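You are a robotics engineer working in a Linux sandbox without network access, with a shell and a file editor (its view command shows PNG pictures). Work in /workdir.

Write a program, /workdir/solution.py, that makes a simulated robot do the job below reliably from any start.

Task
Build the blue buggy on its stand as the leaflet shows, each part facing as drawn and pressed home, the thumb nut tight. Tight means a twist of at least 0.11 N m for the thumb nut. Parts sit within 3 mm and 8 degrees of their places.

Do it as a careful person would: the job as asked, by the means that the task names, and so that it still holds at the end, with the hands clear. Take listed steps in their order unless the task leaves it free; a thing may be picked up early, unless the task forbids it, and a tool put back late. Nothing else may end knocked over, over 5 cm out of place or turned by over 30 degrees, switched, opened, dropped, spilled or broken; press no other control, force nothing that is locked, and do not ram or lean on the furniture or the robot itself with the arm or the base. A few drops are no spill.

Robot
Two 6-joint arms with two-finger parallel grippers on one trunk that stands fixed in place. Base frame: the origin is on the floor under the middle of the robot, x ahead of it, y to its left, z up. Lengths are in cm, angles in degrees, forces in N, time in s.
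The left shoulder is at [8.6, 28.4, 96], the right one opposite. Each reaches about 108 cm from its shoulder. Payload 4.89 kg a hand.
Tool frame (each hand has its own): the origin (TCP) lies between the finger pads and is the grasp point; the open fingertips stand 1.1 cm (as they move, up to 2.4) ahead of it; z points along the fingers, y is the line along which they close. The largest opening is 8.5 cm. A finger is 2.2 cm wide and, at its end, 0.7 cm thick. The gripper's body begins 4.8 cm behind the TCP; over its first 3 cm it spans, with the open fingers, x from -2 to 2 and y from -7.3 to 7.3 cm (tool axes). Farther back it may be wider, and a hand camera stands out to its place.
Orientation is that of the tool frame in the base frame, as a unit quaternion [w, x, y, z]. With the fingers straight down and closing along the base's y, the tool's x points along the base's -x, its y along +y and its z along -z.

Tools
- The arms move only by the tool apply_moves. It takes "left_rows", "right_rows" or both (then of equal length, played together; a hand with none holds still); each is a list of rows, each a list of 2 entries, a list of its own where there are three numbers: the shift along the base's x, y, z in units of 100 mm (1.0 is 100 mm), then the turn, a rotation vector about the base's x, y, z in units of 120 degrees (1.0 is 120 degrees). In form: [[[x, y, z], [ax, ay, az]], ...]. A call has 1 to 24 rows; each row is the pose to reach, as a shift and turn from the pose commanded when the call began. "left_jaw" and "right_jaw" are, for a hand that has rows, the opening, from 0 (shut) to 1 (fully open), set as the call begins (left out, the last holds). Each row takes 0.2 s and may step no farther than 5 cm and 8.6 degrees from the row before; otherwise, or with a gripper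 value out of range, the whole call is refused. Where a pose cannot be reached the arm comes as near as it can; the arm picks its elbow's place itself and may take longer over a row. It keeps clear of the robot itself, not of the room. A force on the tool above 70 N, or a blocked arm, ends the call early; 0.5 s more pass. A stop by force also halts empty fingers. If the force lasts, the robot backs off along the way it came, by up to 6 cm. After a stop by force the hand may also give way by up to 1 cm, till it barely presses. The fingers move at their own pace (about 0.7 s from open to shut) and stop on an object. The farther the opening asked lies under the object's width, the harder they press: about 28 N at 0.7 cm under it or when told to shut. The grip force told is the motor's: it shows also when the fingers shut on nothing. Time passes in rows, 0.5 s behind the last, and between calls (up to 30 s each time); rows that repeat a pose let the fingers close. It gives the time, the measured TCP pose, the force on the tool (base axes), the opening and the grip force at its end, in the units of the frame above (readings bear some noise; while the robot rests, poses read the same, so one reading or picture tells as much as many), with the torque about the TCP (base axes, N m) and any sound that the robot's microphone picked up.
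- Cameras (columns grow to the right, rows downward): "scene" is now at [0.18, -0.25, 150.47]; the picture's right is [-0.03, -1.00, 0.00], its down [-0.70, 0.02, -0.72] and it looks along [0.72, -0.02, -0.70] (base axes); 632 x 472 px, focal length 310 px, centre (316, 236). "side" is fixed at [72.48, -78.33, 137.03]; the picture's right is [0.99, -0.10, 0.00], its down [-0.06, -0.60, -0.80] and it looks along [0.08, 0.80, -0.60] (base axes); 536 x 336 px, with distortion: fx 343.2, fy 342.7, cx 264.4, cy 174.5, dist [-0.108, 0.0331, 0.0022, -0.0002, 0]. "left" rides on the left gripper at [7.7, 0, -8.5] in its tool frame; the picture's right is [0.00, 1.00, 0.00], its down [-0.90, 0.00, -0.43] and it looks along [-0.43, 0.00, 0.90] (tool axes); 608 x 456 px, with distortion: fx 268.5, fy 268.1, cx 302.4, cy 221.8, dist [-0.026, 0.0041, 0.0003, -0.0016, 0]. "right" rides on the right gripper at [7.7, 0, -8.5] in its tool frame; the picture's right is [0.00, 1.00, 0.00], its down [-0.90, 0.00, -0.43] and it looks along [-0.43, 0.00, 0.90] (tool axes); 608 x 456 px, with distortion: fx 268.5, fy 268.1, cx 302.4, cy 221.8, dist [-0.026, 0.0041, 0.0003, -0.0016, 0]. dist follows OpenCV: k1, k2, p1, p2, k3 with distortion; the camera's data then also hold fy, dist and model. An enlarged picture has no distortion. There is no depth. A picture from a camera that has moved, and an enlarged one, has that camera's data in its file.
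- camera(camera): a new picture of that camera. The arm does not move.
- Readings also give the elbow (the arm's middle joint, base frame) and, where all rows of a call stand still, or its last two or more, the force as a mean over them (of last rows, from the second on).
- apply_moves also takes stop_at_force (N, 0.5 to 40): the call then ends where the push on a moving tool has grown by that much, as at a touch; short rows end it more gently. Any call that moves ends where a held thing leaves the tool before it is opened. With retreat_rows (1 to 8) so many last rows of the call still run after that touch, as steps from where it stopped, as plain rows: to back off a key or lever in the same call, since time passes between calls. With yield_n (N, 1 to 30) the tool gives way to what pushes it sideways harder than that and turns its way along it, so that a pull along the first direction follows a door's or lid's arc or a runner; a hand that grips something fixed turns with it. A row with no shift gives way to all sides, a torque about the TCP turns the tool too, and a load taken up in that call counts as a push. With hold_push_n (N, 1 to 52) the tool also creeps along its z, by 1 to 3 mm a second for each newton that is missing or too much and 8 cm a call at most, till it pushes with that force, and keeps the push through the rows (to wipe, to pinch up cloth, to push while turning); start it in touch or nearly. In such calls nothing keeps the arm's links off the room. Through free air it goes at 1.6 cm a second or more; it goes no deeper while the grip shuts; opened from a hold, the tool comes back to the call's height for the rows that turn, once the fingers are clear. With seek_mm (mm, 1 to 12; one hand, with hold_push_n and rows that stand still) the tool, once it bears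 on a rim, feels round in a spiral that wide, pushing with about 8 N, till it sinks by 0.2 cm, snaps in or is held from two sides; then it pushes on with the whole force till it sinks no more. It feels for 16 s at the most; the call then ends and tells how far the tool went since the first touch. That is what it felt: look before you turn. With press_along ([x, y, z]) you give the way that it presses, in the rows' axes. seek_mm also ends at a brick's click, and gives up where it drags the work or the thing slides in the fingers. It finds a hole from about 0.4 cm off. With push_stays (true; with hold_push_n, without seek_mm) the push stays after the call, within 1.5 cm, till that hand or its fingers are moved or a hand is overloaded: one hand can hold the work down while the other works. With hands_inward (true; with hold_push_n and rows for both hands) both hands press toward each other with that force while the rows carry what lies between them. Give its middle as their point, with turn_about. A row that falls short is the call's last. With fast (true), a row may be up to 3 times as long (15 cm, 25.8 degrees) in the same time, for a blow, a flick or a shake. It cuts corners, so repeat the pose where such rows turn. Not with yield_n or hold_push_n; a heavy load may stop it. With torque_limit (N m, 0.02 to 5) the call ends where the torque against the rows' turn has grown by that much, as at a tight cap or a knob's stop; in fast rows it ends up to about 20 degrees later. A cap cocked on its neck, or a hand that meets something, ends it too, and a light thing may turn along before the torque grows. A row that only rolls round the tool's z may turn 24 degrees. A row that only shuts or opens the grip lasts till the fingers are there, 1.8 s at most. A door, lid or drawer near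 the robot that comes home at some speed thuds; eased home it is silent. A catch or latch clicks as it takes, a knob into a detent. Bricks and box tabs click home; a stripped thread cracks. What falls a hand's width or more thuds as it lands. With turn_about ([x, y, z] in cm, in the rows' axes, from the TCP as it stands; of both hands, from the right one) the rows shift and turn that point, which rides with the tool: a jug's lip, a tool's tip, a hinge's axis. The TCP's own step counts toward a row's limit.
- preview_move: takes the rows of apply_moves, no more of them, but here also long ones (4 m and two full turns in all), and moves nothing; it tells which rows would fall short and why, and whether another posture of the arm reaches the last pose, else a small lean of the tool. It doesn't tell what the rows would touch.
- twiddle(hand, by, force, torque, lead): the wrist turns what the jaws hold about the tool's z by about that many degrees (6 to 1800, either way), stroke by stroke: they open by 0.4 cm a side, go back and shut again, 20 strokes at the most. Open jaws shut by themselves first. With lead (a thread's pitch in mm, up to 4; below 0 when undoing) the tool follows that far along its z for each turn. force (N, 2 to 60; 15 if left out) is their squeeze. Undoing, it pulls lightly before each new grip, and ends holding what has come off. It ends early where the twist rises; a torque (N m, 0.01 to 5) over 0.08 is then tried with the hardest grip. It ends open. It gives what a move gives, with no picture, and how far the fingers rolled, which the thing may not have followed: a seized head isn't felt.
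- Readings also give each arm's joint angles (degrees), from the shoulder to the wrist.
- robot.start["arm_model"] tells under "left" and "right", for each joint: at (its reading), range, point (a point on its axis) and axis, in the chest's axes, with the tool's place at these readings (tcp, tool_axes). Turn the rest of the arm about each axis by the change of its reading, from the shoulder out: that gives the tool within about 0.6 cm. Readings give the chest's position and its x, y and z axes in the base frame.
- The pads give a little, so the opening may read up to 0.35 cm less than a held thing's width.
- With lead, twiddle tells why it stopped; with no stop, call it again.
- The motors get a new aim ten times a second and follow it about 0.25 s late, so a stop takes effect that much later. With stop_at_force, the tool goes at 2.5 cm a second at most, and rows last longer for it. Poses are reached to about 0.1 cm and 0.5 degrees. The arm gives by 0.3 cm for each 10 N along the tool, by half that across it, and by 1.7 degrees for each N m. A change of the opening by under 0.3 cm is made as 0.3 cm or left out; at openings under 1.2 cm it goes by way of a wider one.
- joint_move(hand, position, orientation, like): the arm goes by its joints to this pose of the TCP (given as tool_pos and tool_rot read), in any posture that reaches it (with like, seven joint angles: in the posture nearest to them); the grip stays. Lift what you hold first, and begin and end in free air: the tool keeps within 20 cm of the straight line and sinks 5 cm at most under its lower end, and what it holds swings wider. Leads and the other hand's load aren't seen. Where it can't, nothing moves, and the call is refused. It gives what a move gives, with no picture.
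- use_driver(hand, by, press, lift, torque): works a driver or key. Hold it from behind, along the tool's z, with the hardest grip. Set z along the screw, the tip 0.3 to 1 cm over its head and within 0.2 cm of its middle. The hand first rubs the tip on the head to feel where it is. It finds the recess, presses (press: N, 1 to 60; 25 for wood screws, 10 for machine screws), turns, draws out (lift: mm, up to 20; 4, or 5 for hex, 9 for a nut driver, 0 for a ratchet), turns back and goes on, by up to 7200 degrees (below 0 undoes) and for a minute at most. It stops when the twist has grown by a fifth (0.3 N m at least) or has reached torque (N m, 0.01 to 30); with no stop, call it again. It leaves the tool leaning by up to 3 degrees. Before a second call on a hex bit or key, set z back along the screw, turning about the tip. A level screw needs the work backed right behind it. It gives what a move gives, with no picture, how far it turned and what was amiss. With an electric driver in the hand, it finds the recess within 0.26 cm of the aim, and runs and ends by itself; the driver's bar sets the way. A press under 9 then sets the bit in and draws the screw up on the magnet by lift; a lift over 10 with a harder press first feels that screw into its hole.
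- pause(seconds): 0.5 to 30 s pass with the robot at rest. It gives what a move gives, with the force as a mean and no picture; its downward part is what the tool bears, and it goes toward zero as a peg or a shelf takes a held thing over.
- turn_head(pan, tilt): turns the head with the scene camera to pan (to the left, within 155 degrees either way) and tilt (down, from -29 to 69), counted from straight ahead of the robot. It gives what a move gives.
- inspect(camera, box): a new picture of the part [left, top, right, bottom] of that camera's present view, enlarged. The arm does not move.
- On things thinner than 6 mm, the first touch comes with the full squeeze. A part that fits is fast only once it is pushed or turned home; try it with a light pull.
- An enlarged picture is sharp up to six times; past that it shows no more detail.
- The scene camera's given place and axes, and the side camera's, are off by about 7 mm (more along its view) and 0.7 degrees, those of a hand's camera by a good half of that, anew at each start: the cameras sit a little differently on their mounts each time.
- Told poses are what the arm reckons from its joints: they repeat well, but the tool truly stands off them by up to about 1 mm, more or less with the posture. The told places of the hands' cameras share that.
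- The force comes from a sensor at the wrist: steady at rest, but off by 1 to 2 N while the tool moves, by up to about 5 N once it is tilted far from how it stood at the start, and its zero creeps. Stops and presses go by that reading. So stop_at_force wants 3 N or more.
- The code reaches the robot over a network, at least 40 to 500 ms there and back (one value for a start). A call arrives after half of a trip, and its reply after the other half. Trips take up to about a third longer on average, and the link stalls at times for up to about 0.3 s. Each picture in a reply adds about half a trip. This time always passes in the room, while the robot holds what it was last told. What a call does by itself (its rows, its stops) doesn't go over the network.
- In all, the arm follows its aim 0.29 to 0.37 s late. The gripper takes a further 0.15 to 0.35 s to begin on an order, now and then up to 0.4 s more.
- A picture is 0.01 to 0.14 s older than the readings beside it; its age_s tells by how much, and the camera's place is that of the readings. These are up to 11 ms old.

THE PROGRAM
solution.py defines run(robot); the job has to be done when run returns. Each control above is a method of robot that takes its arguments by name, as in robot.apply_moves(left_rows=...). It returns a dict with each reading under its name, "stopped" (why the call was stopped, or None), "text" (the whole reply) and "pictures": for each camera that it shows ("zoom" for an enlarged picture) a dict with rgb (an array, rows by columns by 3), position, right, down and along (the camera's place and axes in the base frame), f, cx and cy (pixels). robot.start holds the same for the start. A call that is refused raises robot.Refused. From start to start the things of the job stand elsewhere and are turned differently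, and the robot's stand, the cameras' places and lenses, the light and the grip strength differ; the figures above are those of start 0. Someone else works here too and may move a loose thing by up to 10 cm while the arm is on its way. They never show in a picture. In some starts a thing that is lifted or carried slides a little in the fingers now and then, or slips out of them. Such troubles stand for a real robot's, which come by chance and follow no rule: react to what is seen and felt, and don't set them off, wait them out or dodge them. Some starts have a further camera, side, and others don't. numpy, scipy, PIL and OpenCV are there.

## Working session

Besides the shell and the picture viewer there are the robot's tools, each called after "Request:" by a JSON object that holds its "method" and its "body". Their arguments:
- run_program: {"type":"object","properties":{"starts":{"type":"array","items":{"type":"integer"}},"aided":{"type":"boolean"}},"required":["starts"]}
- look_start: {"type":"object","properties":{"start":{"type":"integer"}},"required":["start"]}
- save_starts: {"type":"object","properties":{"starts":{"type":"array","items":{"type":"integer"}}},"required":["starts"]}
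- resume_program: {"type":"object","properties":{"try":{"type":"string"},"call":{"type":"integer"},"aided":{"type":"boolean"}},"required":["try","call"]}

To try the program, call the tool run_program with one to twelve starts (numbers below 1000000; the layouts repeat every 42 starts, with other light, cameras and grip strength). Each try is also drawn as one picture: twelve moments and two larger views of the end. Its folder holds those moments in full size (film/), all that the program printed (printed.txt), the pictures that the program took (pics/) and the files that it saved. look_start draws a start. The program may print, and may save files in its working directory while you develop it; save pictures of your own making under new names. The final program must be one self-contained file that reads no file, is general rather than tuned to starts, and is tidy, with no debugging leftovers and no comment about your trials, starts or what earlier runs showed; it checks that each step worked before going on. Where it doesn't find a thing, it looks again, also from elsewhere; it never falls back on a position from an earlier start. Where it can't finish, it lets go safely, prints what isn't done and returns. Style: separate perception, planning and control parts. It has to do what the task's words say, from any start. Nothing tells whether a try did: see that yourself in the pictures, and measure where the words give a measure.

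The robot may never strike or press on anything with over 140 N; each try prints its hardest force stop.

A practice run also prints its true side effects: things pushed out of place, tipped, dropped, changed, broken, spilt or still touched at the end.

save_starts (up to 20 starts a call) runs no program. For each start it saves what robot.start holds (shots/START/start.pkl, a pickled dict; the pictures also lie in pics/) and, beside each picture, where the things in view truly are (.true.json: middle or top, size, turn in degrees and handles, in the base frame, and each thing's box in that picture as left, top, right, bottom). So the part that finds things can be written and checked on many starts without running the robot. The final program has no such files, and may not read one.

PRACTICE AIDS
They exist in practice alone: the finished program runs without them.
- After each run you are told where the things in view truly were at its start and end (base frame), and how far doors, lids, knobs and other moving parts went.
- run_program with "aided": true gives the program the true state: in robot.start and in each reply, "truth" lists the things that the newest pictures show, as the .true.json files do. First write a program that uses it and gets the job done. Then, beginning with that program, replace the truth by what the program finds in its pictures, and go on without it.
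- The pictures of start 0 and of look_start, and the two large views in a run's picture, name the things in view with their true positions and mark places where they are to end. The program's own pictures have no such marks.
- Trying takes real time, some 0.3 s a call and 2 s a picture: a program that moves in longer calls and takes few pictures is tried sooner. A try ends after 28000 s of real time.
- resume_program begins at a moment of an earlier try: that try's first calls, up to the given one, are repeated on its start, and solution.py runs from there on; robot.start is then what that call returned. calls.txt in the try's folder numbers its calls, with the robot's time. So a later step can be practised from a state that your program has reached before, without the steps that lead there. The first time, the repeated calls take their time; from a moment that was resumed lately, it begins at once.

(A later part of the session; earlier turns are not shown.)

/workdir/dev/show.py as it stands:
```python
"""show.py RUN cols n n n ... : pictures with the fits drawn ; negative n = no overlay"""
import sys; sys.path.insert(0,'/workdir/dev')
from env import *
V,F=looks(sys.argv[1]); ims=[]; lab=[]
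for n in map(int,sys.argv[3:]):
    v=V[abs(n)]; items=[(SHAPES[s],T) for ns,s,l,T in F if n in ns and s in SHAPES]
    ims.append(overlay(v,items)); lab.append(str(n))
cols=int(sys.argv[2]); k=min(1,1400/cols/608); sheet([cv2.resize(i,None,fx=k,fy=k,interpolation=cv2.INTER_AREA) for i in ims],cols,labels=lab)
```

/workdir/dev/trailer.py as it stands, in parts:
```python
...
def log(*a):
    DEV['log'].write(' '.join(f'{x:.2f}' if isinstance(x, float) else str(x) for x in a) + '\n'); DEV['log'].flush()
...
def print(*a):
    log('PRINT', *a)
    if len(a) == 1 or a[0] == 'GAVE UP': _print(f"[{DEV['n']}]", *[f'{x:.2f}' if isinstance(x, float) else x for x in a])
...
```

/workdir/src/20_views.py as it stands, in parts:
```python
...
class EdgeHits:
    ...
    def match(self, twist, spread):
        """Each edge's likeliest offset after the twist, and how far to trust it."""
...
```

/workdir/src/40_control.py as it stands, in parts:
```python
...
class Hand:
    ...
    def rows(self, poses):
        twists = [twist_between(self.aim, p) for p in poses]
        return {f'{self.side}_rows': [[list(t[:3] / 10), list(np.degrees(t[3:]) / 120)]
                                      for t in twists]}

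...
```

```bash
cd /workdir; cat dev/lg.sh; cat dev/ins2.py; dev/lg.sh 023_start57 436 464 330
```

```text
#!/bin/bash
# lg.sh run from to : compact log between two call numbers
awk -v a=$2 -v b=$3 '/^#/{n=substr($1,2)+0} n>=a&&n<=b' /workdir/runs/$1/log.txt | sed -E "s/(left|right) joints allow a turn about the tool's z of: \[[^]]*\]( \| )?//; s/apply_moves //; s/'//g; s/_rows//; s/STOPPED (.{0,110}).*\| /STOP /; s/the force on the tool changed by as much as was asked.*/force/" | cut -c1-${4:-330}
import re,glob,sys,numpy as np,collections
R=collections.defaultdict(list)
for f in sorted(sum((glob.glob(f'runs/{b}_*/log.txt') for b in sys.argv[1:]),[])):
    cur=None; lu=None
    for l in open(f):
        m=re.match(r'\s+FIT _line_up chassis \[(\d+)\] e([\d.]+) p[\d.]+ n(\d+) .*\[([^\]]*)\]$',l.strip('\n'))
        if m: lu=(int(m[1]),float(m[2]),int(m[3]),np.array(m[4].split(),float)[:3]); went=None
        m=re.search(r'went since the first touch: \[([^\]]*)\]',l)
        if m and cur: cur['went']=m[1]
        m=re.match(r'PRINT (.*?) left (after push |after seek )?(-?[\d.]+)$',l.strip())
        if m and 'force' not in m[1]:
            if not m[2]: cur=dict(run=f.split('/')[1],lu=lu,left=[]); R[m[1].split()[-1]].append(cur)
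            cur['left'].append(float(m[3])); cur['seek']=m[2]=='after seek '
        m=re.match(r'PRINT (.*?) force (\d+) (\w+) left (-?[\d.]+)$',l.strip())
        if m and cur: cur['end']=(int(m[2]),m[3][0],float(m[4]))
for k,v in R.items():
    d=np.array([c['lu'][3] for c in v]); e=np.array([c['lu'][1] for c in v]); end=np.array([c['end'][2] for c in v if 'end' in c] or [0])
    print(k,len(v),'seeks',sum(c['seek'] for c in v),'mean',d.mean(0).round(2),'sd',d.std(0).round(2),'e',e.min(),np.median(e),'least left',min(min(c['left']) for c in v),'end',end.min(),end.max())
    for c in v:
        if c['seek']: print('    ',c['run'],*c['lu'],c['left'],c.get('went'),c.get('end'))
#436 None inspect {camera: right, box: [245, 209, 375, 306]}  
   FIT find_in_hand receiver [436] e0.73 p0.38 n324 [ 73.31 -24.06  78.55] up [-1.   -0.    0.07] [ 0.12 -0.08 -0.18 -4.7  -2.72  0.09]
   PLACE slot=True [78.8  -5.01 80.85] up [ 0. -0.  1.] tilt 25
#437 1007.1 {right: 2} -> [74.55, -26.31, 86.27] F[-0.6, 0.0, -1.4] gap 2.61  
#438 1010.2 {right: 12} -> [76.78, -8.66, 86.35] F[0.3, 0.9, -1.6] gap 2.61  
#439 1011.5 {right: 3} -> [77.19, -5.06, 86.31] F[1.0, 1.0, -2.4] gap 2.61  
#440 1012.8 {right: 2, stop_at_force: 10} -> [77.21, -5.03, 84.82] F[1.2, 1.2, -1.8] gap 2.61  
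#441 None inspect {camera: right, box: [247, 214, 376, 310]}  
   FIT find_in_hand receiver [441] e0.66 p0.61 n324 [78.87 -4.98 82.2 ] up [ 0.01 -0.    1.  ] [ 0.08 -0.    0.07 -0.19 -0.21 -0.05]
#442 None inspect {camera: right, box: [214, 164, 406, 307]}  
   FIT find_in_hand receiver [442] e0.67 p0.60 n324 [78.91 -4.97 82.17] up [ 0.01 -0.    1.  ] [ 0.04  0.   -0.02 -0.01 -0.19 -0.06]
   FIT _line_up chassis [442] e0.79 p0.66 n192 [78.39 -4.9  80.55] up [0. 0. 1.] [ 0.09  0.11 -0.01  0.01 -0.01  0.  ]
#443 1015.3 {right: 2} -> [77.19, -4.96, 83.92] F[0.9, 1.5, -2.0] gap 2.61  
#444 1017.6 {right: 8, stop_at_force: 4} -> [77.2, -4.97, 83.19] F[0.7, 2.8, 1.5] gap 2.61  
PRINT receiver left 0.18
#445 1021.5 {stop_at_force: 12, right: 24} -> [77.18, -4.96, 83.19] F[1.1, 1.6, -0.5] gap 2.61 STOPPED stopped in row 17 (right hand): force
PRINT receiver force 12 False left 0.18
#446 1025.4 {stop_at_force: 16, right: 24} -> [77.19, -4.93, 83.18] F[1.8, 1.5, -0.5] gap 2.61 STOPPED stopped in row 17 (right hand): force
PRINT receiver force 16 False left 0.17
#447 1029.7 {stop_at_force: 20, right: 24} -> [77.16, -4.94, 83.17] F[2.0, 1.2, -1.5] gap 2.61 STOPPED stopped in row 19 (right hand): force
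PRINT receiver force 20 False left 0.16
#448 1034.4 {stop_at_force: 25, right: 24} -> [77.12, -4.95, 83.01] F[1.6, 1.6, 1.3] gap 2.61 STOPPED stopped in row 21 (right hand): force
PRINT receiver force 25 False left -0.00
#449 1039.4 {stop_at_force: 32, right: 24} -> [77.12, -4.93, 83.0] F[1.9, 1.6, 1.6] gap 2.61 STOPPED stopped in row 22 (right hand): force
PRINT receiver force 32 False left -0.01
#450 None inspect {camera: right, box: [237, 209, 385, 320]}  
   FIT find_in_hand receiver [450] e0.81 p0.46 n188 [79.   -4.83 80.52] up [0.12 0.   0.99] [ 0.11  0.    0.13  0.04 -5.9  -0.09]
   MISFIT receiver [0.1  0.12 6.85] [ 0.06  0.06  0.1   0.13 -6.84 -0.16]
#451 1041.3 {right: 1, right_jaw: 0.4} -> [77.13, -4.98, 82.88] F[1.5, 1.1, -2.0] gap 3.48  
#452 1043.0 {right: 5} -> [77.08, -4.98, 86.25] F[1.0, 1.5, -2.1] gap 3.48  
#453 1045.3 {right: 3, right_jaw: 1.0} -> [74.56, -4.9, 92.16] F[0.3, 1.0, -1.4] gap 8.52  
#454 None inspect {camera: right, box: [240, 171, 376, 273]}  
#455 1048.6 {right: 12, right_jaw: 1.0} -> [79.15, -8.24, 92.18] F[0.0, 1.0, -0.7] gap 8.52  
#456 1049.9 {right: 3} -> [80.26, -9.05, 92.17] F[0.2, 0.6, -1.3] gap 8.52  
#457 None inspect {camera: right, box: [241, 171, 377, 273]}  
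   FIT track_chassis chassis [454, 457] e0.73 p0.50 n405 [78.4  -5.   80.47] up [ 0. -0.  1.] [ 0.11  0.01 -0.09 -0.13 -0.29  0.29]
   FIT _check receiver [454, 457] e0.32 p0.21 n519 [78.91 -4.83 80.07] up [ 0.08 -0.    1.  ] [-0.07  0.01 -0.45 -0.37  2.51 -0.43]
   FIT _check receiver [454, 457] e0.34 p0.24 n552 [78.94 -4.88 79.96] up [ 0.   -0.03  1.  ] [ 0.04  0.13 -0.37 -1.7   0.06 -1.08]
PRINT receiver: it doesnt show in its place
== locate receiver
#458 1051.5 {right: 1, right_jaw: 1.0} -> [80.23, -9.05, 92.19] F[-0.1, 0.7, -1.2] gap 8.52  
#459 None inspect {camera: right, box: [255, 182, 361, 261]}  
#460 1054.8 {right: 12, right_jaw: 1.0} -> [75.77, -5.69, 92.25] F[0.1, 0.7, -1.1] gap 8.52  
#461 1056.1 {right: 3} -> [74.61, -4.93, 92.25] F[0.5, 0.7, -1.2] gap 8.52  
#462 None inspect {camera: right, box: [255, 181, 361, 260]}  
   FIT find_near receiver [459, 462] e0.82 p0.70 n577 [80.65 -4.9  79.3 ] up [ 1.   -0.   -0.01] [   2.13   -0.06   -1.65 -119.75    0.12 -133.91]
#463 1061.4 {right: 12, right_jaw: 1.0} -> [80.34, -6.21, 91.48] F[-0.1, 1.0, -0.5] gap 8.52  
#464 1063.9 {right: 9} -> [84.48, -6.97, 90.97] F[-0.6, 0.8, -0.2] gap 8.52  
```

```bash
cd /workdir; cat > dev/ins4.py <<'EOF'
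import re,glob,sys,numpy as np
name=sys.argv[1]
for f in sorted(sum((glob.glob(f'runs/{b}_*/log.txt') for b in sys.argv[2:]),[])):
    lu=None; out=None; hp=None; tilt=None
    for l in open(f):
        l=l.strip()
        m=re.match(r'FIT _line_up chassis \[(\d+)\] e([\d.]+) p[\d.]+ n(\d+) \[([^\]]*)\].*\[([^\]]*)\]$',l)
        if m: lu=(int(m[1]),float(m[2]),int(m[3]),np.array(m[5].split(),float)[:3])
        m=re.match(r'FIT find_in_hand (.*?) \[(\d+)\] e([\d.]+) p[\d.]+ n(\d+) .*\[([^\]]*)\]$',l)
        if m: hp=(float(m[3]),np.array(m[5].split(),float))
        m=re.match(r'PLACE slot=True .* tilt (\d+)',l)
        if m: tilt=m[1]
        m=re.search(r'gap ([\d.]+)',l)
        if m: gap=m[1]
        m=re.match(r'PRINT (.*?) left (after push |after seek )?(-?[\d.]+)$',l)
        if m and name in m[1] and 'force' not in m[1]:
            if not m[2]: print(f"\n{f.split('/')[1]:13s} #{lu[0]} t{tilt} g{gap} ch e{lu[1]} n{lu[2]} {lu[3]} hand e{hp[0]}",end=' ')
            print((m[2] or 'L ').split()[-1][0]+m[3],end=' ')
        m=re.match(r'PRINT (.*?) force (\d+) (\w+) left (-?[\d.]+)$',l)
        if m and name in m[1]: print(f'{m[2]}{m[3][0]}{m[4]}',end=' ')
EOF
python3 dev/ins4.py receiver 020 021 022 023; echo; grep -B0 "force 32 False" runs/02[0-3]*/log.txt
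```

```text
020_start15   #483 t30 g2.6 ch e0.77 n180 [0.05 0.08 0.01] hand e0.84 L0.54 p0.39 12F0.28 16T-0.02 
020_start16   #445 t23 g2.59 ch e0.77 n199 [ 0.03 -0.05  0.02] hand e0.8 L0.73 p0.37 12F0.26 16T-0.02 
020_start17   #562 t22 g2.59 ch e0.77 n171 [ 0.03 -0.1   0.02] hand e0.81 L0.55 p0.46 s0.21 12T-0.07 
020_start18   #442 t30 g2.59 ch e0.75 n160 [0.04 0.01 0.02] hand e0.84 L0.78 p0.41 12F0.30 16T0.02 
020_start19   #426 t30 g2.6 ch e0.77 n179 [ 0.07  0.11 -0.  ] hand e0.84 L0.57 p0.52 s0.10 12T-0.00 
020_start21   #456 t38 g2.59 ch e0.73 n108 [ 0.04 -0.05 -0.  ] hand e0.87 L0.60 p0.37 12T0.06 
020_start22   #445 t30 g2.58 ch e0.75 n182 [ 0.   -0.    0.01] hand e0.83 L0.53 p0.35 12F0.26 16T-0.02 
020_start23   #439 t30 g2.61 ch e0.82 n162 [ 0.02 -0.11 -0.02] hand e0.86 L0.61 p0.45 s0.15 12T0.03 
020_start24   #481 t45 g2.59 ch e0.63 n121 [-0.07  0.06 -0.01] hand e0.85 L0.57 p0.57 s0.03 12T-0.12 12F0.25 16F0.24 20F0.24 25F0.24 32F0.25 
020_start25   #472 t23 g2.6 ch e0.75 n184 [-0.01 -0.05 -0.  ] hand e0.78 L0.57 p0.38 12F0.31 16T0.02 
020_start9    #407 t23 g2.59 ch e0.76 n71 [ 0.03 -0.12 -0.07] hand e0.87 L0.56 p0.36 12T0.13 12T0.01 
021_start16   #503 t30 g2.59 ch e0.76 n186 [-0.06 -0.02  0.01] hand e0.85 L0.57 p0.54 s0.19 12T-0.11 
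021_start20   #479 t39 g2.59 ch e0.48 n103 [ 0.11  0.06 -0.  ] hand e0.79 L0.46 p0.46 s-0.38 12F-0.39 16F-0.41 20F-0.43 25F-0.74 
021_start22   #429 t30 g2.58 ch e0.76 n199 [-0.06 -0.05  0.  ] hand e0.85 L0.54 p0.32 12F0.27 16T-0.02 
021_start26   #424 t30 g2.59 ch e0.73 n177 [-0.08 -0.13 -0.03] hand e0.83 L0.60 p0.42 12F0.36 16T0.02 
021_start27   #418 t22 g2.59 ch e0.74 n199 [-0.04 -0.14 -0.  ] hand e0.77 L0.72 p0.53 s0.22 12T-0.02 
021_start42   #433 t30 g2.6 ch e0.77 n203 [-0.05 -0.09 -0.01] hand e0.82 L0.53 p0.49 s-0.03 12T-0.06 
021_start43   #436 t30 g2.59 ch e0.77 n163 [ 0.06  0.06 -0.  ] hand e0.79 L0.55 p0.35 12T0.15 12T0.01 
021_start45   #426 t30 g2.6 ch e0.67 n189 [ 0.02 -0.09  0.03] hand e0.8 L0.59 p0.34 12T0.04 
021_start49   #448 t30 g2.6 ch e0.74 n173 [ 0.04 -0.08  0.01] hand e0.85 L0.76 p0.44 s0.21 12T-0.07 
021_start50   #456 t37 g2.6 ch e0.75 n149 [0.09 0.07 0.01] hand e0.76 L0.71 p0.48 s0.18 12T-0.05 
021_start53   #505 t45 g2.6 ch e0.77 n83 [ 0.05 -0.02 -0.  ] hand e0.84 L0.60 p0.60 s0.18 12F0.16 16F0.16 20F0.08 25F0.02 32F-0.03 12T0.12 12T0.12 
021_start61   #421 t30 g2.6 ch e0.76 n181 [ 0.07 -0.06  0.04] hand e0.81 L0.57 p0.50 s0.22 12T-0.03 
022_start20   #459 t38 g2.59 ch e0.73 n143 [0.04 0.   0.  ] hand e0.77 L0.55 p0.33 12F0.30 16T0.01 
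022_start27   #415 t30 g2.59 ch e0.75 n182 [ 0.01 -0.12  0.01] hand e0.81 L0.55 p0.36 12F0.25 16T-0.02 
022_start44   #463 t30 g2.6 ch e0.69 n185 [ 0.   -0.07 -0.02] hand e0.76 L0.62 p0.44 s0.09 12T0.03 
022_start46   #418 t30 g2.61 ch e0.78 n180 [-0.07 -0.06  0.03] hand e0.82 L0.52 p0.34 12F0.23 16T-0.03 
022_start47   #457 t30 g2.59 ch e0.78 n173 [-0.05 -0.02 -0.02] hand e0.85 L0.59 p0.38 12F0.30 16T-0.01 
022_start48   #517 t30 g2.6 ch e0.78 n184 [-0.04 -0.03 -0.02] hand e0.83 L0.57 p0.52 s0.15 12T-0.16 
022_start52   #467 t23 g2.59 ch e0.76 n194 [-0.06  0.03 -0.01] hand e0.77 L0.60 p0.40 12T0.06 
022_start61   #431 t30 g2.6 ch e0.74 n174 [-0.01 -0.03  0.02] hand e0.81 L0.57 p0.37 12T0.10 
022_start66   #439 t30 g2.61 ch e0.72 n199 [-0.02 -0.07 -0.01] hand e0.81 L0.54 p0.33 12T0.08 
022_start91   #478 t23 g2.58 ch e0.78 n190 [ 0.04 -0.02 -0.01] hand e0.81 L0.55 p0.52 s0.18 12T-0.08 
022_start92   #469 t30 g2.59 ch e0.72 n181 [ 0.06 -0.05 -0.01] hand e0.81 L0.52 p0.32 12F0.25 16T-0.06 
022_start95   #471 t30 g2.6 ch e0.79 n180 [0.01 0.02 0.  ] hand e0.86 L0.59 p0.44 s0.19 12F0.19 16T-0.07 
023_start103  #429 t37 g2.6 ch e0.75 n186 [ 0.01  0.01 -0.02] hand e0.83 L0.56 p0.37 12F0.30 16T-0.00 
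023_start108  #436 t30 g2.59 ch e0.77 n171 [-0.04 -0.03  0.02] hand e0.76 L0.53 p0.35 12F0.26 16T-0.02 
023_start133  #442 t30 g2.59 ch e0.7 n187 [-0.02  0.04  0.01] hand e0.85 L0.55 p0.55 s0.17 12T-0.10 
023_start134  #428 t37 g2.6 ch e0.73 n176 [-0.03  0.01 -0.01] hand e0.8 L0.57 p0.38 12F0.30 16T0.03 
023_start137  #475 t30 g2.59 ch e0.71 n178 [0.05 0.02 0.01] hand e0.83 L0.57 p0.34 12T0.01 
023_start57   #442 t25 g2.61 ch e0.79 n192 [ 0.09  0.11 -0.01] hand e0.67 L0.18 12F0.18 16F0.17 20F0.16 25F-0.00 32F-0.01 
023_start62   #452 t30 g2.6 ch e0.78 n186 [-0.01 -0.05  0.04] hand e0.85 L0.55 p0.34 12T0.01 
023_start64   #419 t30 g2.6 ch e0.73 n186 [ 0.09 -0.01  0.02] hand e0.83 L0.73 p0.38 12F0.27 16T-0.00 
023_start68   #421 t38 g2.6 ch e0.77 n181 [0.05 0.02 0.03] hand e0.8 L0.50 p0.49 s0.14 12T-0.13 
023_start69   #415 t38 g2.59 ch e0.73 n168 [ 0.04  0.01 -0.03] hand e0.73 L0.59 p0.36 12T0.07 
023_start88   #481 t30 g2.6 ch e0.79 n160 [-0.01 -0.03 -0.02] hand e0.86 L0.57 p0.37 12F0.27 16T-0.01 
023_start90   #563 t23 g2.6 ch e0.69 n185 [ 0.07 -0.09  0.05] hand e0.77 L0.55 p0.34 12F0.27 16T-0.03 
runs/020_start24/log.txt:PRINT receiver force 32 False left 0.25
--
runs/021_start27/log.txt:PRINT left lamp force 32 False left 0.33
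--
runs/021_start27/log.txt:PRINT left lamp force 32 False left -0.08
--
runs/021_start53/log.txt:PRINT receiver force 32 False left -0.03
--
runs/022_start92/log.txt:PRINT controller force 32 False left 0.02
--
runs/022_start92/log.txt:PRINT controller force 32 False left -0.05
--
runs/023_start57/log.txt:PRINT receiver force 32 False left -0.01
--
runs/023_start90/log.txt:PRINT battery pack force 32 False left 0.03
```

```bash
cd /workdir; for r in 022_start92:controller 023_start90:battery 021_start27:"left lamp" 021_start53:receiver 020_start24:receiver; do d=${r%%:*}; n=${r##*:}; echo "== $d"; grep -E "^#|PRINT $n|MISFIT $n" runs/$d/log.txt | awk '/^#/{c=$1; h=($0~/snap|click/)?" HEARD":""; next} {print c, $0, h}' | cut -c1-130 | sed 's/PRINT//' ; tail -2 runs/$d/printed.txt | cut -c1-200; done
```

```text
== 022_start92
#294  controller left 0.11 
#295  controller force 12 False left 0.12 
#296  controller force 16 False left 0.11 
#297  controller force 20 False left 0.11 
#298  controller force 25 True left -0.02  HEARD
#306    MISFIT controller [0.19 0.04 0.9 ] [0.02 0.04 0.19 0.77 0.42 0.22] 
#312  controller force 12 False left 0.02 
#313  controller force 16 False left 0.02 
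#314  controller force 20 False left 0.02 
#315  controller force 25 False left 0.02 
#316  controller force 32 False left 0.02 
#325  controller force 12 False left -0.05 
#326  controller force 16 False left -0.05 
#327  controller force 20 False left -0.05 
#328  controller force 25 False left -0.05 
#329  controller force 32 False left -0.05 
#336    MISFIT controller [-0.03  0.03  0.56] [ 0.02 -0.02 -0.03  0.48  0.28  0.08] 

calls 770 pictures 227 real 2648
== 023_start90
#431  battery pack left 1.08 
#432  battery pack left after push 0.58 
#433  battery pack force 12 False left 0.50 
#434  battery pack force 16 True left 0.03  HEARD
#442    MISFIT battery pack [0.2  0.08 0.27] [-0.05  0.07  0.2  -0.02  0.22  0.17] 
#447  battery pack force 12 False left 0.06 
#448  battery pack force 16 False left 0.06 
#449  battery pack force 20 False left 0.05 
#450  battery pack force 25 False left 0.05 
#451  battery pack force 32 False left 0.03 
#459    MISFIT battery pack [-0.04  0.04  1.71] [-0.03 -0.02 -0.04 -0.97  1.4  -0.14] 
#706    MISFIT battery pack [-0.03  0.03  1.29] [-0.03  0.01 -0.03 -0.59  1.12 -0.27] 
[723] The buggy is built.
calls 723 pictures 192 real 2755
== 021_start27
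#546  left lamp left 1.09 
#547  left lamp left after push 1.08 
#548  left lamp left after seek 0.99 
#552  left lamp left 0.95 
#553  left lamp left after push 0.92 
#554  left lamp left after seek 0.54 
#555  left lamp force 12 False left 0.57 
#556  left lamp force 16 False left 0.54 
#557  left lamp force 20 False left 0.53 
#558  left lamp force 25 False left 0.45 
#559  left lamp force 32 False left 0.33 
#560    MISFIT left lamp [0.37 0.48 1.94] [-0.06 -0.49  0.37  1.87 -0.39 -0.36] 
#567    MISFIT left lamp [0.52 0.18 7.29] [ 0.01 -0.26  0.51  7.24  0.31  0.81] 
#573  left lamp force 12 False left 0.25 
#574  left lamp force 16 False left 0.24 
#575  left lamp force 20 False left 0.21 
#576  left lamp force 25 False left 0.18 
#577  left lamp force 32 False left -0.08 
#578  left lamp: the left arm fell short (None) 
#584    MISFIT left lamp [ -0.27   1.33 103.14] [  1.97  -0.22  -0.99   4.95 102.95  -4.08] 
#615  left lamp: it has shifted in the fingers 
#690  left lamp: it has shifted in the fingers 
#717  left lamp left 0.61 
#718  left lamp left after push 0.38 
#719  left lamp force 12 True left 0.01  HEARD
#726    MISFIT left lamp [-0.    0.03  0.41] [-0.02  0.02 -0.   -0.13 -0.23  0.32] 
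[761] The buggy is built.
calls 761 pictures 212 real 2765
== 021_start53
#507  receiver left 0.60 
#508  receiver left after push 0.60 
#509  receiver left after seek 0.18 
#510  receiver force 12 False left 0.16 
#511  receiver force 16 False left 0.16 
#512  receiver force 20 False left 0.08 
#513  receiver force 25 False left 0.02 
#514  receiver force 32 False left -0.03 
#515    MISFIT receiver [ 0.26  0.2  13.57] [ -0.28   0.08   0.25   1.03 -13.53  -0.39] 
#523    MISFIT receiver [0.1  0.02 1.73] [ 0.02 -0.02  0.1  -0.18  1.66 -0.45] 
#529  receiver force 12 True left 0.12  HEARD
#530  receiver force 12 True left 0.12 
#537    MISFIT receiver [-0.02  0.01  0.71] [ 0.01  0.   -0.02  0.21  0.62  0.26] 
#732    MISFIT receiver [0.02 0.01 0.68] [0.   0.01 0.02 0.23 0.34 0.55] 
[742] The buggy is built.
calls 742 pictures 199 real 2800
== 020_start24
#458  receiver: it has slipped out of the fingers 
#483  receiver left 0.57 
#484  receiver left after push 0.57 
#485  receiver left after seek 0.03  HEARD
#486  receiver force 12 True left -0.12 
#493    MISFIT receiver [0.24 0.14 1.41] [-0.14 -0.05  0.24 -0.09 -1.19 -0.75] 
#498  receiver force 12 False left 0.25 
#499  receiver force 16 False left 0.24 
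#500  receiver force 20 False left 0.24 
#501  receiver force 25 False left 0.24 
#502  receiver force 32 False left 0.25 
#509    MISFIT receiver [-0.13  0.07  1.49] [ 0.04  0.06 -0.13  0.65  1.25  0.46] 
#690    MISFIT receiver [-0.08  0.01  0.48] [ 0.01 -0.   -0.08  0.01  0.38 -0.28] 
[702] The buggy is built.
calls 702 pictures 185 real 2724
```

```bash
cd /workdir; python3 dev/show.py 023_start57 3 436 442 450 -436 -442 -450
```

```text
(no output)
```

View /workdir/v.png

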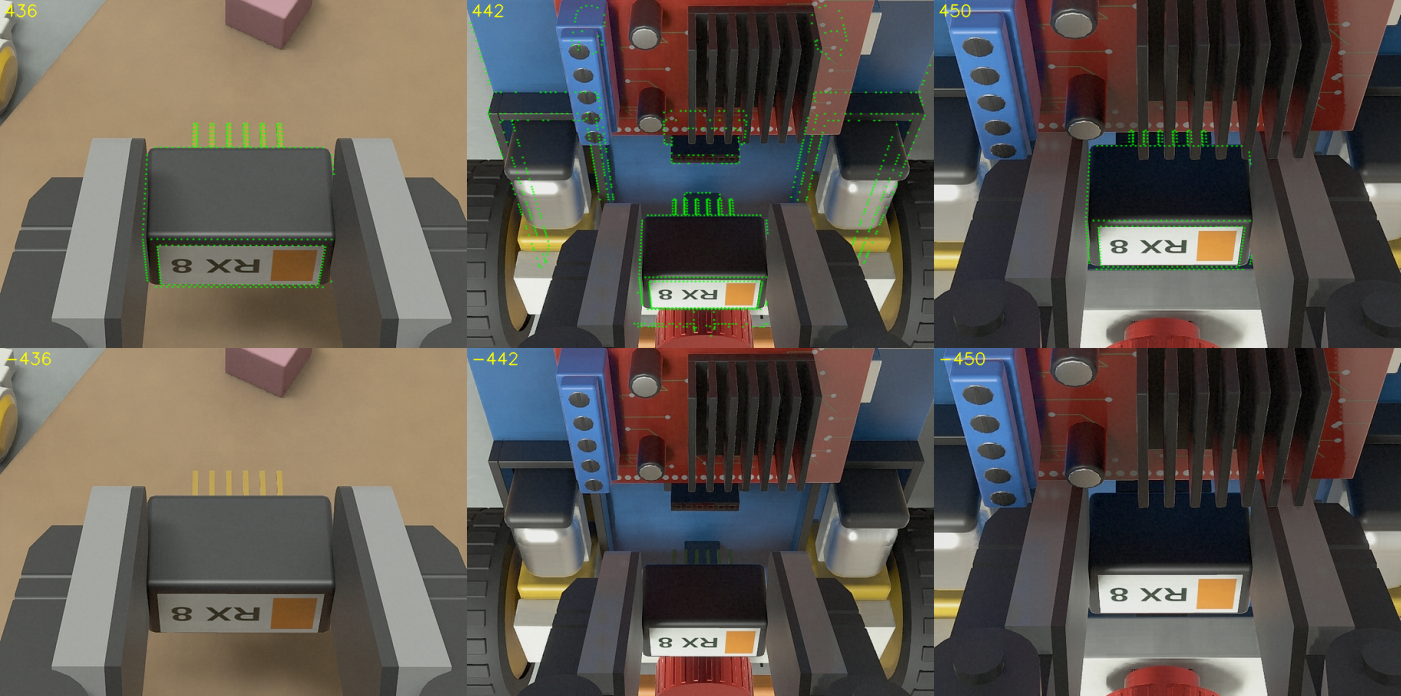

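```bash
cd /workdir; cat > dev/ins5.py <<'EOF'
import re,glob,sys,numpy as np
name=sys.argv[1]; rows=[]
for f in sorted(sum((glob.glob(f'runs/{b}_*/log.txt') for b in sys.argv[2:]),[])):
    lu=None; cur=None; hps=[]
    for l in open(f):
        l=l.strip()
        m=re.match(r'FIT _line_up chassis \[(\d+)\] e([\d.]+) p[\d.]+ n(\d+) \[([^\]]*)\].*\[([^\]]*)\]$',l)
        if m: lu=np.array(m[5].split(),float)[:3]
        m=re.match(r'FIT find_in_hand (.*?) \[(\d+)\] e([\d.]+) p[\d.]+ n(\d+) .*\[([^\]]*)\]$',l)
        if m and name in m[1]: hps.append(np.array(m[5].split(),float))
        m=re.match(r'#\d+ \S+ apply_moves.*-> \[([^\]]*)\]',l)
        if m: pos=np.array(m[1].replace(',',' ').split()[:3],float)
        m=re.match(r'PRINT (.*?) left (-?[\d.]+)$',l)
        if m and name in m[1] and 'force' not in m[1]: cur=dict(run=f.split('/')[1],lu=lu,first=pos,L=float(m[2]),hp=hps[-3:])
        m=re.match(r'PRINT (.*?) force (\d+) True left (-?[\d.]+)$',l)
        if m and name in m[1] and cur: rows.append((cur['run'],*cur['lu'][:2],*(pos-cur['first'])[:2],cur['L'],float(m[3]),sum(h[0] for h in cur['hp'][-2:]))); cur=None
A=np.array([r[1:] for r in rows]); print(len(A),'mean',A.mean(0).round(3),'sd',A.std(0).round(3))
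print('corr dx->went x',np.polyfit(A[:,0],A[:,2],1).round(2),np.corrcoef(A[:,0],A[:,2])[0,1].round(2),'dy',np.polyfit(A[:,1],A[:,3],1).round(2),'hand dx',np.polyfit(A[:,6],A[:,2],1).round(2),np.corrcoef(A[:,6],A[:,2])[0,1].round(2))
print('went x',np.sort(A[:,2]).round(2)); print('first left',np.sort(A[:,4]))
EOF
for n in receiver sensor lamp shield; do echo "== $n"; python3 dev/ins5.py $n 020 021 022 023; done
```

```text
== receiver
45 mean [ 0.008 -0.029  0.012  0.018  0.586 -0.008 -0.002] sd [0.046 0.058 0.29  0.071 0.065 0.067 0.016]
corr dx->went x [0.79 0.01] 0.13 dy [-0.45  0.  ] hand dx [1.06 0.01] 0.06
went x [-0.32 -0.19 -0.15 -0.14 -0.09 -0.08 -0.08 -0.06 -0.06 -0.06 -0.06 -0.04
 -0.04 -0.04 -0.04 -0.03 -0.03 -0.03 -0.03 -0.02 -0.02 -0.02 -0.02 -0.02
 -0.01 -0.01 -0.01 -0.01 -0.01  0.    0.    0.    0.02  0.02  0.02  0.02
  0.02  0.02  0.02  0.04  0.04  0.05  0.06  0.06  1.88]
first left [0.5  0.52 0.52 0.53 0.53 0.53 0.54 0.54 0.54 0.55 0.55 0.55 0.55 0.55
 0.55 0.55 0.55 0.56 0.56 0.57 0.57 0.57 0.57 0.57 0.57 0.57 0.57 0.57
 0.57 0.59 0.59 0.59 0.59 0.6  0.6  0.6  0.6  0.61 0.62 0.71 0.72 0.73
 0.73 0.76 0.78]
== sensor
46 mean [ 0.014 -0.019  0.012  0.007  0.555 -0.005 -0.02 ] sd [0.053 0.062 0.049 0.08  0.043 0.045 0.023]
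corr dx->went x [0.08 0.01] 0.08 dy [-0.1   0.01] hand dx [0.26 0.02] 0.12
went x [-0.16 -0.1  -0.09 -0.04 -0.04 -0.03 -0.02 -0.02 -0.02 -0.02 -0.01 -0.01
 -0.01 -0.01 -0.01  0.    0.    0.    0.01  0.01  0.01  0.01  0.01  0.02
  0.02  0.02  0.02  0.03  0.03  0.03  0.03  0.03  0.04  0.04  0.04  0.05
  0.05  0.05  0.05  0.05  0.06  0.08  0.08  0.08  0.1   0.1 ]
first left [0.44 0.45 0.5  0.5  0.5  0.51 0.51 0.52 0.52 0.52 0.53 0.53 0.53 0.53
 0.53 0.54 0.54 0.54 0.54 0.55 0.55 0.55 0.55 0.56 0.56 0.56 0.56 0.57
 0.57 0.58 0.58 0.58 0.58 0.58 0.59 0.59 0.6  0.6  0.6  0.6  0.6  0.61
 0.62 0.62 0.63 0.63]
== lamp
137 mean [ 0.025 -0.012  0.012 -0.027  0.483  0.004  0.001] sd [0.061 0.049 0.041 0.057 0.342 0.077 0.014]
corr dx->went x [-0.2   0.02] -0.3 dy [-0.06 -0.03] hand dx [0.03 0.01] 0.01
went x [-0.19 -0.19 -0.07 -0.05 -0.05 -0.05 -0.04 -0.04 -0.03 -0.03 -0.03 -0.02
 -0.02 -0.02 -0.02 -0.02 -0.02 -0.01 -0.01 -0.01 -0.01 -0.01 -0.01 -0.01
 -0.01 -0.01 -0.01 -0.01 -0.01 -0.01 -0.01 -0.01 -0.01  0.    0.    0.
  0.    0.    0.    0.    0.    0.    0.    0.    0.    0.    0.    0.
  0.    0.    0.    0.    0.    0.    0.01  0.01  0.01  0.01  0.01  0.01
  0.01  0.01  0.01  0.01  0.01  0.01  0.01  0.01  0.01  0.01  0.01  0.01
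  0.01  0.01  0.01  0.01  0.01  0.01  0.02  0.02  0.02  0.02  0.02  0.02
  0.02  0.02  0.02  0.02  0.02  0.02  0.02  0.02  0.02  0.02  0.02  0.02
  0.02  0.03  0.03  0.03  0.03  0.03  0.03  0.03  0.03  0.03  0.03  0.03
  0.03  0.03  0.04  0.04  0.04  0.04  0.04  0.04  0.04  0.04  0.04  0.05
  0.05  0.05  0.05  0.06  0.06  0.06  0.06  0.06  0.07  0.07  0.07  0.07
  0.07  0.09  0.09  0.13  0.18]
first left [-0.03 -0.02 -0.02 -0.01 -0.01 -0.01 -0.01  0.    0.    0.    0.    0.
  0.01  0.01  0.01  0.01  0.01  0.01  0.01  0.01  0.02  0.02  0.02  0.02
  0.02  0.02  0.02  0.02  0.02  0.03  0.03  0.03  0.03  0.03  0.03  0.03
  0.03  0.04  0.04  0.04  0.04  0.04  0.04  0.05  0.05  0.06  0.08  0.57
  0.58  0.59  0.6   0.61  0.61  0.61  0.61  0.62  0.62  0.63  0.64  0.64
  0.64  0.64  0.64  0.64  0.64  0.65  0.65  0.65  0.65  0.66  0.66  0.66
  0.66  0.66  0.66  0.66  0.67  0.67  0.67  0.68  0.68  0.68  0.68  0.69
  0.7   0.7   0.7   0.71  0.71  0.71  0.72  0.72  0.72  0.72  0.72  0.73
  0.73  0.73  0.73  0.73  0.74  0.74  0.76  0.76  0.77  0.77  0.77  0.77
  0.78  0.78  0.78  0.78  0.79  0.8   0.8   0.8   0.8   0.81  0.81  0.81
  0.82  0.82  0.82  0.82  0.82  0.83  0.83  0.84  0.84  0.84  0.85  0.85
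  0.86  0.86  0.87  0.9   0.9 ]
== shield
47 mean [ 0.071  0.012 -0.07  -0.051  0.545 -0.024  0.   ] sd [0.048 0.042 0.077 0.076 0.063 0.059 0.017]
corr dx->went x [-0.18 -0.06] -0.11 dy [-0.   -0.05] hand dx [ 1.32 -0.07] 0.3
went x [-0.18 -0.17 -0.16 -0.16 -0.16 -0.15 -0.15 -0.15 -0.15 -0.15 -0.14 -0.13
 -0.13 -0.13 -0.13 -0.12 -0.12 -0.12 -0.11 -0.11 -0.11 -0.1  -0.09 -0.08
 -0.08 -0.07 -0.06 -0.05 -0.05 -0.04 -0.03 -0.03 -0.02 -0.02 -0.01 -0.01
 -0.01  0.    0.    0.    0.01  0.01  0.03  0.03  0.04  0.1   0.17]
first left [0.47 0.48 0.48 0.48 0.49 0.5  0.5  0.5  0.51 0.51 0.51 0.51 0.51 0.51
 0.51 0.51 0.51 0.52 0.52 0.52 0.52 0.52 0.53 0.53 0.53 0.53 0.53 0.54
 0.54 0.54 0.54 0.54 0.54 0.54 0.55 0.55 0.55 0.57 0.57 0.58 0.58 0.61
 0.65 0.67 0.7  0.71 0.79]
```

```bash
cd /workdir; for n in "right motor" "motor clamp" "thumb nut" "right wheel" "left wheel" controller "driver shield" "battery pack" receiver "distance sensor" "right lamp" "left lamp"; do echo -n "$n: "; cat runs/02[0-3]_*/log.txt | grep -E "^PRINT $n left -?[0-9]" | awk '{print $NF}' | sort -g | head -5 | tr '\n' ' '; echo -n " | push: "; cat runs/02[0-3]_*/log.txt | grep -E "^PRINT $n left after push" | awk '{print $NF}' | sort -g | head -4 | tr '\n' ' ';  echo -n " | seek: "; cat runs/02[0-3]_*/log.txt | grep -E "^PRINT $n left after seek" | awk '{print $NF}' | sort -g | head -5 | tr '\n' ' '; echo; done
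```

```text
right motor: -0.05 -0.04 -0.04 -0.04 -0.03  | push: -0.02  | seek: 
motor clamp: -0.03 -0.02 -0.02 -0.01 -0.01  | push:  | seek: 
thumb nut: 0.39 0.40 0.41 0.42 0.42  | push: 0.45 0.46 0.48 0.48  | seek: 0.39 0.40 0.46 
right wheel: -0.00 -0.00 0.01 0.01 0.02  | push: -0.04 0.82  | seek: 0.04 
left wheel: 0.00 0.02 0.04 0.04 0.05  | push: 0.75  | seek: -0.06 
controller: 0.03 0.04 0.05 0.06 0.06  | push: 0.47 0.48 0.49 0.51  | seek: 0.03 0.05 0.09 0.13 
driver shield: 0.47 0.48 0.48 0.48 0.49  | push: 0.38 0.40 0.41 0.41  | seek: -0.25 0.04 0.06 0.07 0.09 
battery pack: 0.74 0.77 0.77 0.78 0.79  | push: 0.46 0.48 0.49 0.49  | seek: 0.51 0.58 
receiver: 0.18 0.46 0.50 0.52 0.52  | push: 0.32 0.32 0.33 0.33  | seek: -0.38 -0.03 0.03 0.09 0.10 
distance sensor: 0.44 0.45 0.50 0.50 0.50  | push: 0.23 0.25 0.28 0.30  | seek: -0.31 0.12 0.16 0.18 0.19 
right lamp: 0.58 0.61 0.62 0.62 0.63  | push: 0.41 0.42 0.43 0.43  | seek: -0.09 0.13 0.25 
left lamp: 0.57 0.59 0.60 0.61 0.61  | push: 0.38 0.38 0.39 0.41  | seek: -0.04 0.25 0.27 0.31 0.54 
```

```bash
cd /workdir; cat src/50_scout.py; grep -n "def find_in_hand" -A32 src/22_search.py src/24_world.py src/20_views.py | cut -d- -f3- | head -60
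```

```text
# ======================================================================================
# The job
# ======================================================================================

class Scout:
    """Takes the cameras round to find the chassis, the cards and the parts."""

    HEAD_ANGLES = ((0, 42), (20, 42), (-20, 42), (0, 55), (0, 30))
    CALIBRATION_OUTLOOKS = ((100, 15), (30, 35), (10, 0), (-50, 20))

    def __init__(self, link, world, arms):
        self.world, self.arms, self.head = world, arms, Head(link)

    def survey(self):
        world = self.world
        self.arms.park_both()
        front, fit = self._spot_chassis()
        world.set_up(levelled(fit.pose))
        world.edge = find_table_edge(front, world)
        sightings = [(front, fit)]
        for hand in self.arms.hands.values():
            sightings += self._calibration_round(hand)
        world.set_up(levelled(calibrate(sightings, world.chassis.pose)))
        world.edge = find_table_edge(front, world)
        overview = self._overlook()
        world.bare_places = find_bare_places(overview, world)
        for side, view in zip(SIDES, overview[:2]):
            overview += self._find_card(side, view)
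        for side in reversed(SIDES):
            parts = [part for part in world.parts if part.slot.side == side]
            for part in sorted(parts, key=lambda p: (p.slot.holder is None, -p.shape.radius)):
                with suppress(Lost):
                    self.locate(part, overview)
        right, left = (part for part in world.parts if part.kind is LAMP)
        if right.pose is not None and left.pose is not None and right.middle[1] > left.middle[1]:
            right.pose, left.pose = left.pose, right.pose

    def _spot_chassis(self):
        for angles in self.HEAD_ANGLES:
            wide = self.head.face(*angles)
            ahead = np.array([80, 0, self.world.level])
            learn_white([self.head.look(ahead, 30)])
            for near in spot_chassis(wide, self.world.level):
                view = self.head.look(near - 2 * Z, 22)
                fit = find_chassis(view, near, 4)
                if fit.good:
                    return view, fit
        raise Setback("the chassis isn't to be seen")

    def _calibration_round(self, hand):
        """Fits of the chassis in views from several sides."""
        target, views = apply(self.world.chassis.pose, -X), []
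        for heading, lean in self.CALIBRATION_OUTLOOKS:
            tool = sighting_poses(hand.mount, target, 28, outlook(-SIDES[hand.side] * heading, lean))
            if np.isfinite(hand.arm.strain(hand.arm.solve(tool[None]))[0]):
                self.arms.travel(hand, tool, FULL_OPENING)
                views.append(hand.look(target, 11))
        learn_white(views)
        sightings = sight_chassis(views, self.world.chassis.pose[:3, 3])
        if len(sightings) < 2:
            raise Setback(f"the {hand.side} camera doesn't make out the chassis")
        return sightings

    def _overlook(self):
        """The scene camera's views of the table to the right and to the left of the stand."""
        self.arms.park_both()
        middle = self.world.chassis.pose[:3, 3] - 3 * Z
        return [self.head.look(middle + 23 * sign * Y, 27) for sign in SIDES.values()]

    def _find_card(self, side, overview):
        """Finds a card and the holders on it; gives the hand camera's views of it."""
        world, card = self.world, self.world.cards[side]
        card.pose = find_card(overview, side, world).pose
        views = self.look_round(self.arms.hands[side], card, 2, 34, 17)
        fit = fit_card(views, card, world)
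        if not fit.good:
            fit = max((find_card(view, side, world) for view in views), key=lambda f: f.score)
            card.pose = fit.pose
            fit = fit_card(views, card, world)
        card.pose = fit.pose
        for part in world.parts:
            if part.slot.side == side and part.slot.holder is not None:
                part.pose = card.pose @ part.slot.holder
        return views

    def nearest_hand(self, point):
        """The hand on that side of the robot; near the middle, the one that is already out."""
        return max(self.arms.hands.values(), key=lambda hand: SIDES[hand.side] * point[1] +
                   24 * (apart(hand.pose, hand.parking)[0] > 1))

    def look_round(self, hand, thing, count, distance, half, earlier=()):
        """Pictures of a thing from several sides."""
        lookouts = Lookouts(hand.arm, hand.mount, Relief(self.world), thing,
                            self.world.things(thing), distance)
        if not len(lookouts.tools):
            raise Setback(f"the {hand.side} camera can't be brought there")
        views = list(earlier)
        for _ in range(count):
            tool = lookouts.best(hand.pose, [view.eye for view in views])
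            self.arms.travel(hand, tool, FULL_OPENING)
            views.append(hand.look(thing.middle, half))
        return views

    def look_closely(self, part):
        """Measures a part's pose, if it lies about where it's believed to."""
        hand, half = self.nearest_hand(part.middle), max(part.shape.radius + 2, 4.5)
        views, part.unread = [], False
        for count in (2, 1):
            views = self.look_round(hand, part, count, 23, half, views)
            fit = find_near(views, part, self.world)
            part.pose = fit.pose
            part.unread = not read_mark(views, part, self.world)
            if fit.score < 0.75 or fit.good and not part.unread:
                break
        if not fit.good or overlaps(part.shape, fit.pose, self.world.things(part)):
            part.pose = None
        return part.pose is not None

    def _sweep(self, side):
        """A hand camera's views of the table and the chassis on its side."""
        hand, views = self.arms.hands[side], []
        for x, y, heading in ((-8, 8, 60), (8, 8, 60), (12, 26, 20), (-8, 30, 0)):
            target = apply(self.world.chassis.pose, (x, SIDES[side] * y, -3))
            tool = sighting_poses(hand.mount, target, 33, outlook(-SIDES[side] * heading, 5))
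            if np.isfinite(hand.arm.strain(hand.arm.solve(tool[None]))[0]):
                self.arms.travel(hand, tool, FULL_OPENING)
                views.append(hand.look(target, 18))
        return views

    def _look_about(self, where):
        """Wide views of the place where a part was last known to be."""
        spot = Thing(NUT.shape, where)
        return self.look_round(self.nearest_hand(spot.middle), spot, 2, 33, 16)

    def locate(self, part, overview=()):
        """Finds a loose part: where it's believed to be, else wherever its like shows."""
        last, side, tried = part.pose, part.slot.side, []
        if last is not None and self.look_closely(part):
            return
        other = next(s for s in SIDES if s != side)
        for take_views in (lambda: overview, lambda: () if last is None else self._look_about(last),
                           self._overlook, partial(self._sweep, side), partial(self._sweep, other)):
            fits = find_loose(take_views(), part, self.world)
            fits.sort(key=lambda fit: -fit.score - 0.5 * (
                SIDES[side] * (fit.pose[1, 3] - self.world.chassis.pose[1, 3]) > 0))
            for fit in [f for f in fits if all(apart(f.pose, t)[0] > 1.5 for t in tried)][:3]:
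                tried.append(fit.pose)
                part.pose = fit.pose
                if self.look_closely(part):
                    return
        raise Lost(f"the {part.slot.name} isn't to be found")

    def locate_chassis(self):
        chassis = self.world.chassis
        for hand in self.arms.hands.values():
            fit = track_chassis(self.look_round(hand, chassis, 2, 32, 18), self.world, 11)
            if fit.edges > 0.45:
                self.world.move_chassis(fit.pose)
                chassis.doubtful = False
                return
        raise Lost("the chassis isn't to be found")

    def inspect(self, part):
        """Measures how a part that has been put into its slot sits there."""
        world = self.world
        views = self.look_round(self.nearest_hand(part.middle), part, 2, 23, part.shape.radius + 4)
        chassis = track_chassis(views, world, 2.5)
        if chassis.edges < 0.45:
            world.chassis.doubtful = True
            raise Setback("the chassis isn't where it was")
        goal = chassis.pose @ part.slot.place
        distance, degrees = apart(goal, world.goal(part))
        if distance > 0.25 or degrees > 1.5:
            world.move_chassis(chassis.pose)
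        fit = max((judge(views, part.shape, start, 0.3, belief(start, 0.5, 8), world.things(part))
                   for start in (part.pose, part.kind.nearest_twin(goal, part.pose))),
                  key=lambda fit: fit.evidence)
        if not fit.confirmed:
            raise Setback("it doesn't show in its place")
        part.pose = fit.pose
        read_mark(views, part, world)
        return misfit(part, chassis.pose, part.pose)
src/24_world.py:295:def find_in_hand(view, part, tool, grip, others):
    """The fit of a held part, which the pads keep square to them but may let sink and turn."""
    def fit(where, degrees):
        prior = belief(where, (0.12, 0.1, 0.12), (1.2, degrees, 1.2), tool[:3, :3])
        return judge([view], part.shape, where, 0.2, prior, others)

    pads, held = tool @ pose(1.5 * Z), tool @ grip
    rivals = [fit(shifted(held, -sunk * way_out(tool)), 2) for sunk in np.arange(0.2, 1.5, 0.2)]
    rivals += [fit(pads @ pose(rot=turn(Y, degrees)) @ inverse(pads) @ held, 6)
               for degrees in (-40, -25, -12, 12, 25, 40)]
    kept, slid = fit(held, 1.2), max(rivals, key=lambda f: f.evidence)
    return slid if slid.evidence > kept.evidence + 0.05 else kept


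def misfit(part, chassis, where):
    """How far a part stands short of its place, how far aside, and by what angle it's turned."""
    place = part.slot.place
    local = part.kind.nearest_twin(inverse(chassis) @ where, place)
    offset = apply(place, part.shape.middle) - apply(local, part.shape.middle)
    return offset @ part.slot.way, norm(np.cross(offset, part.slot.way)), apart(local, place)[1]
```

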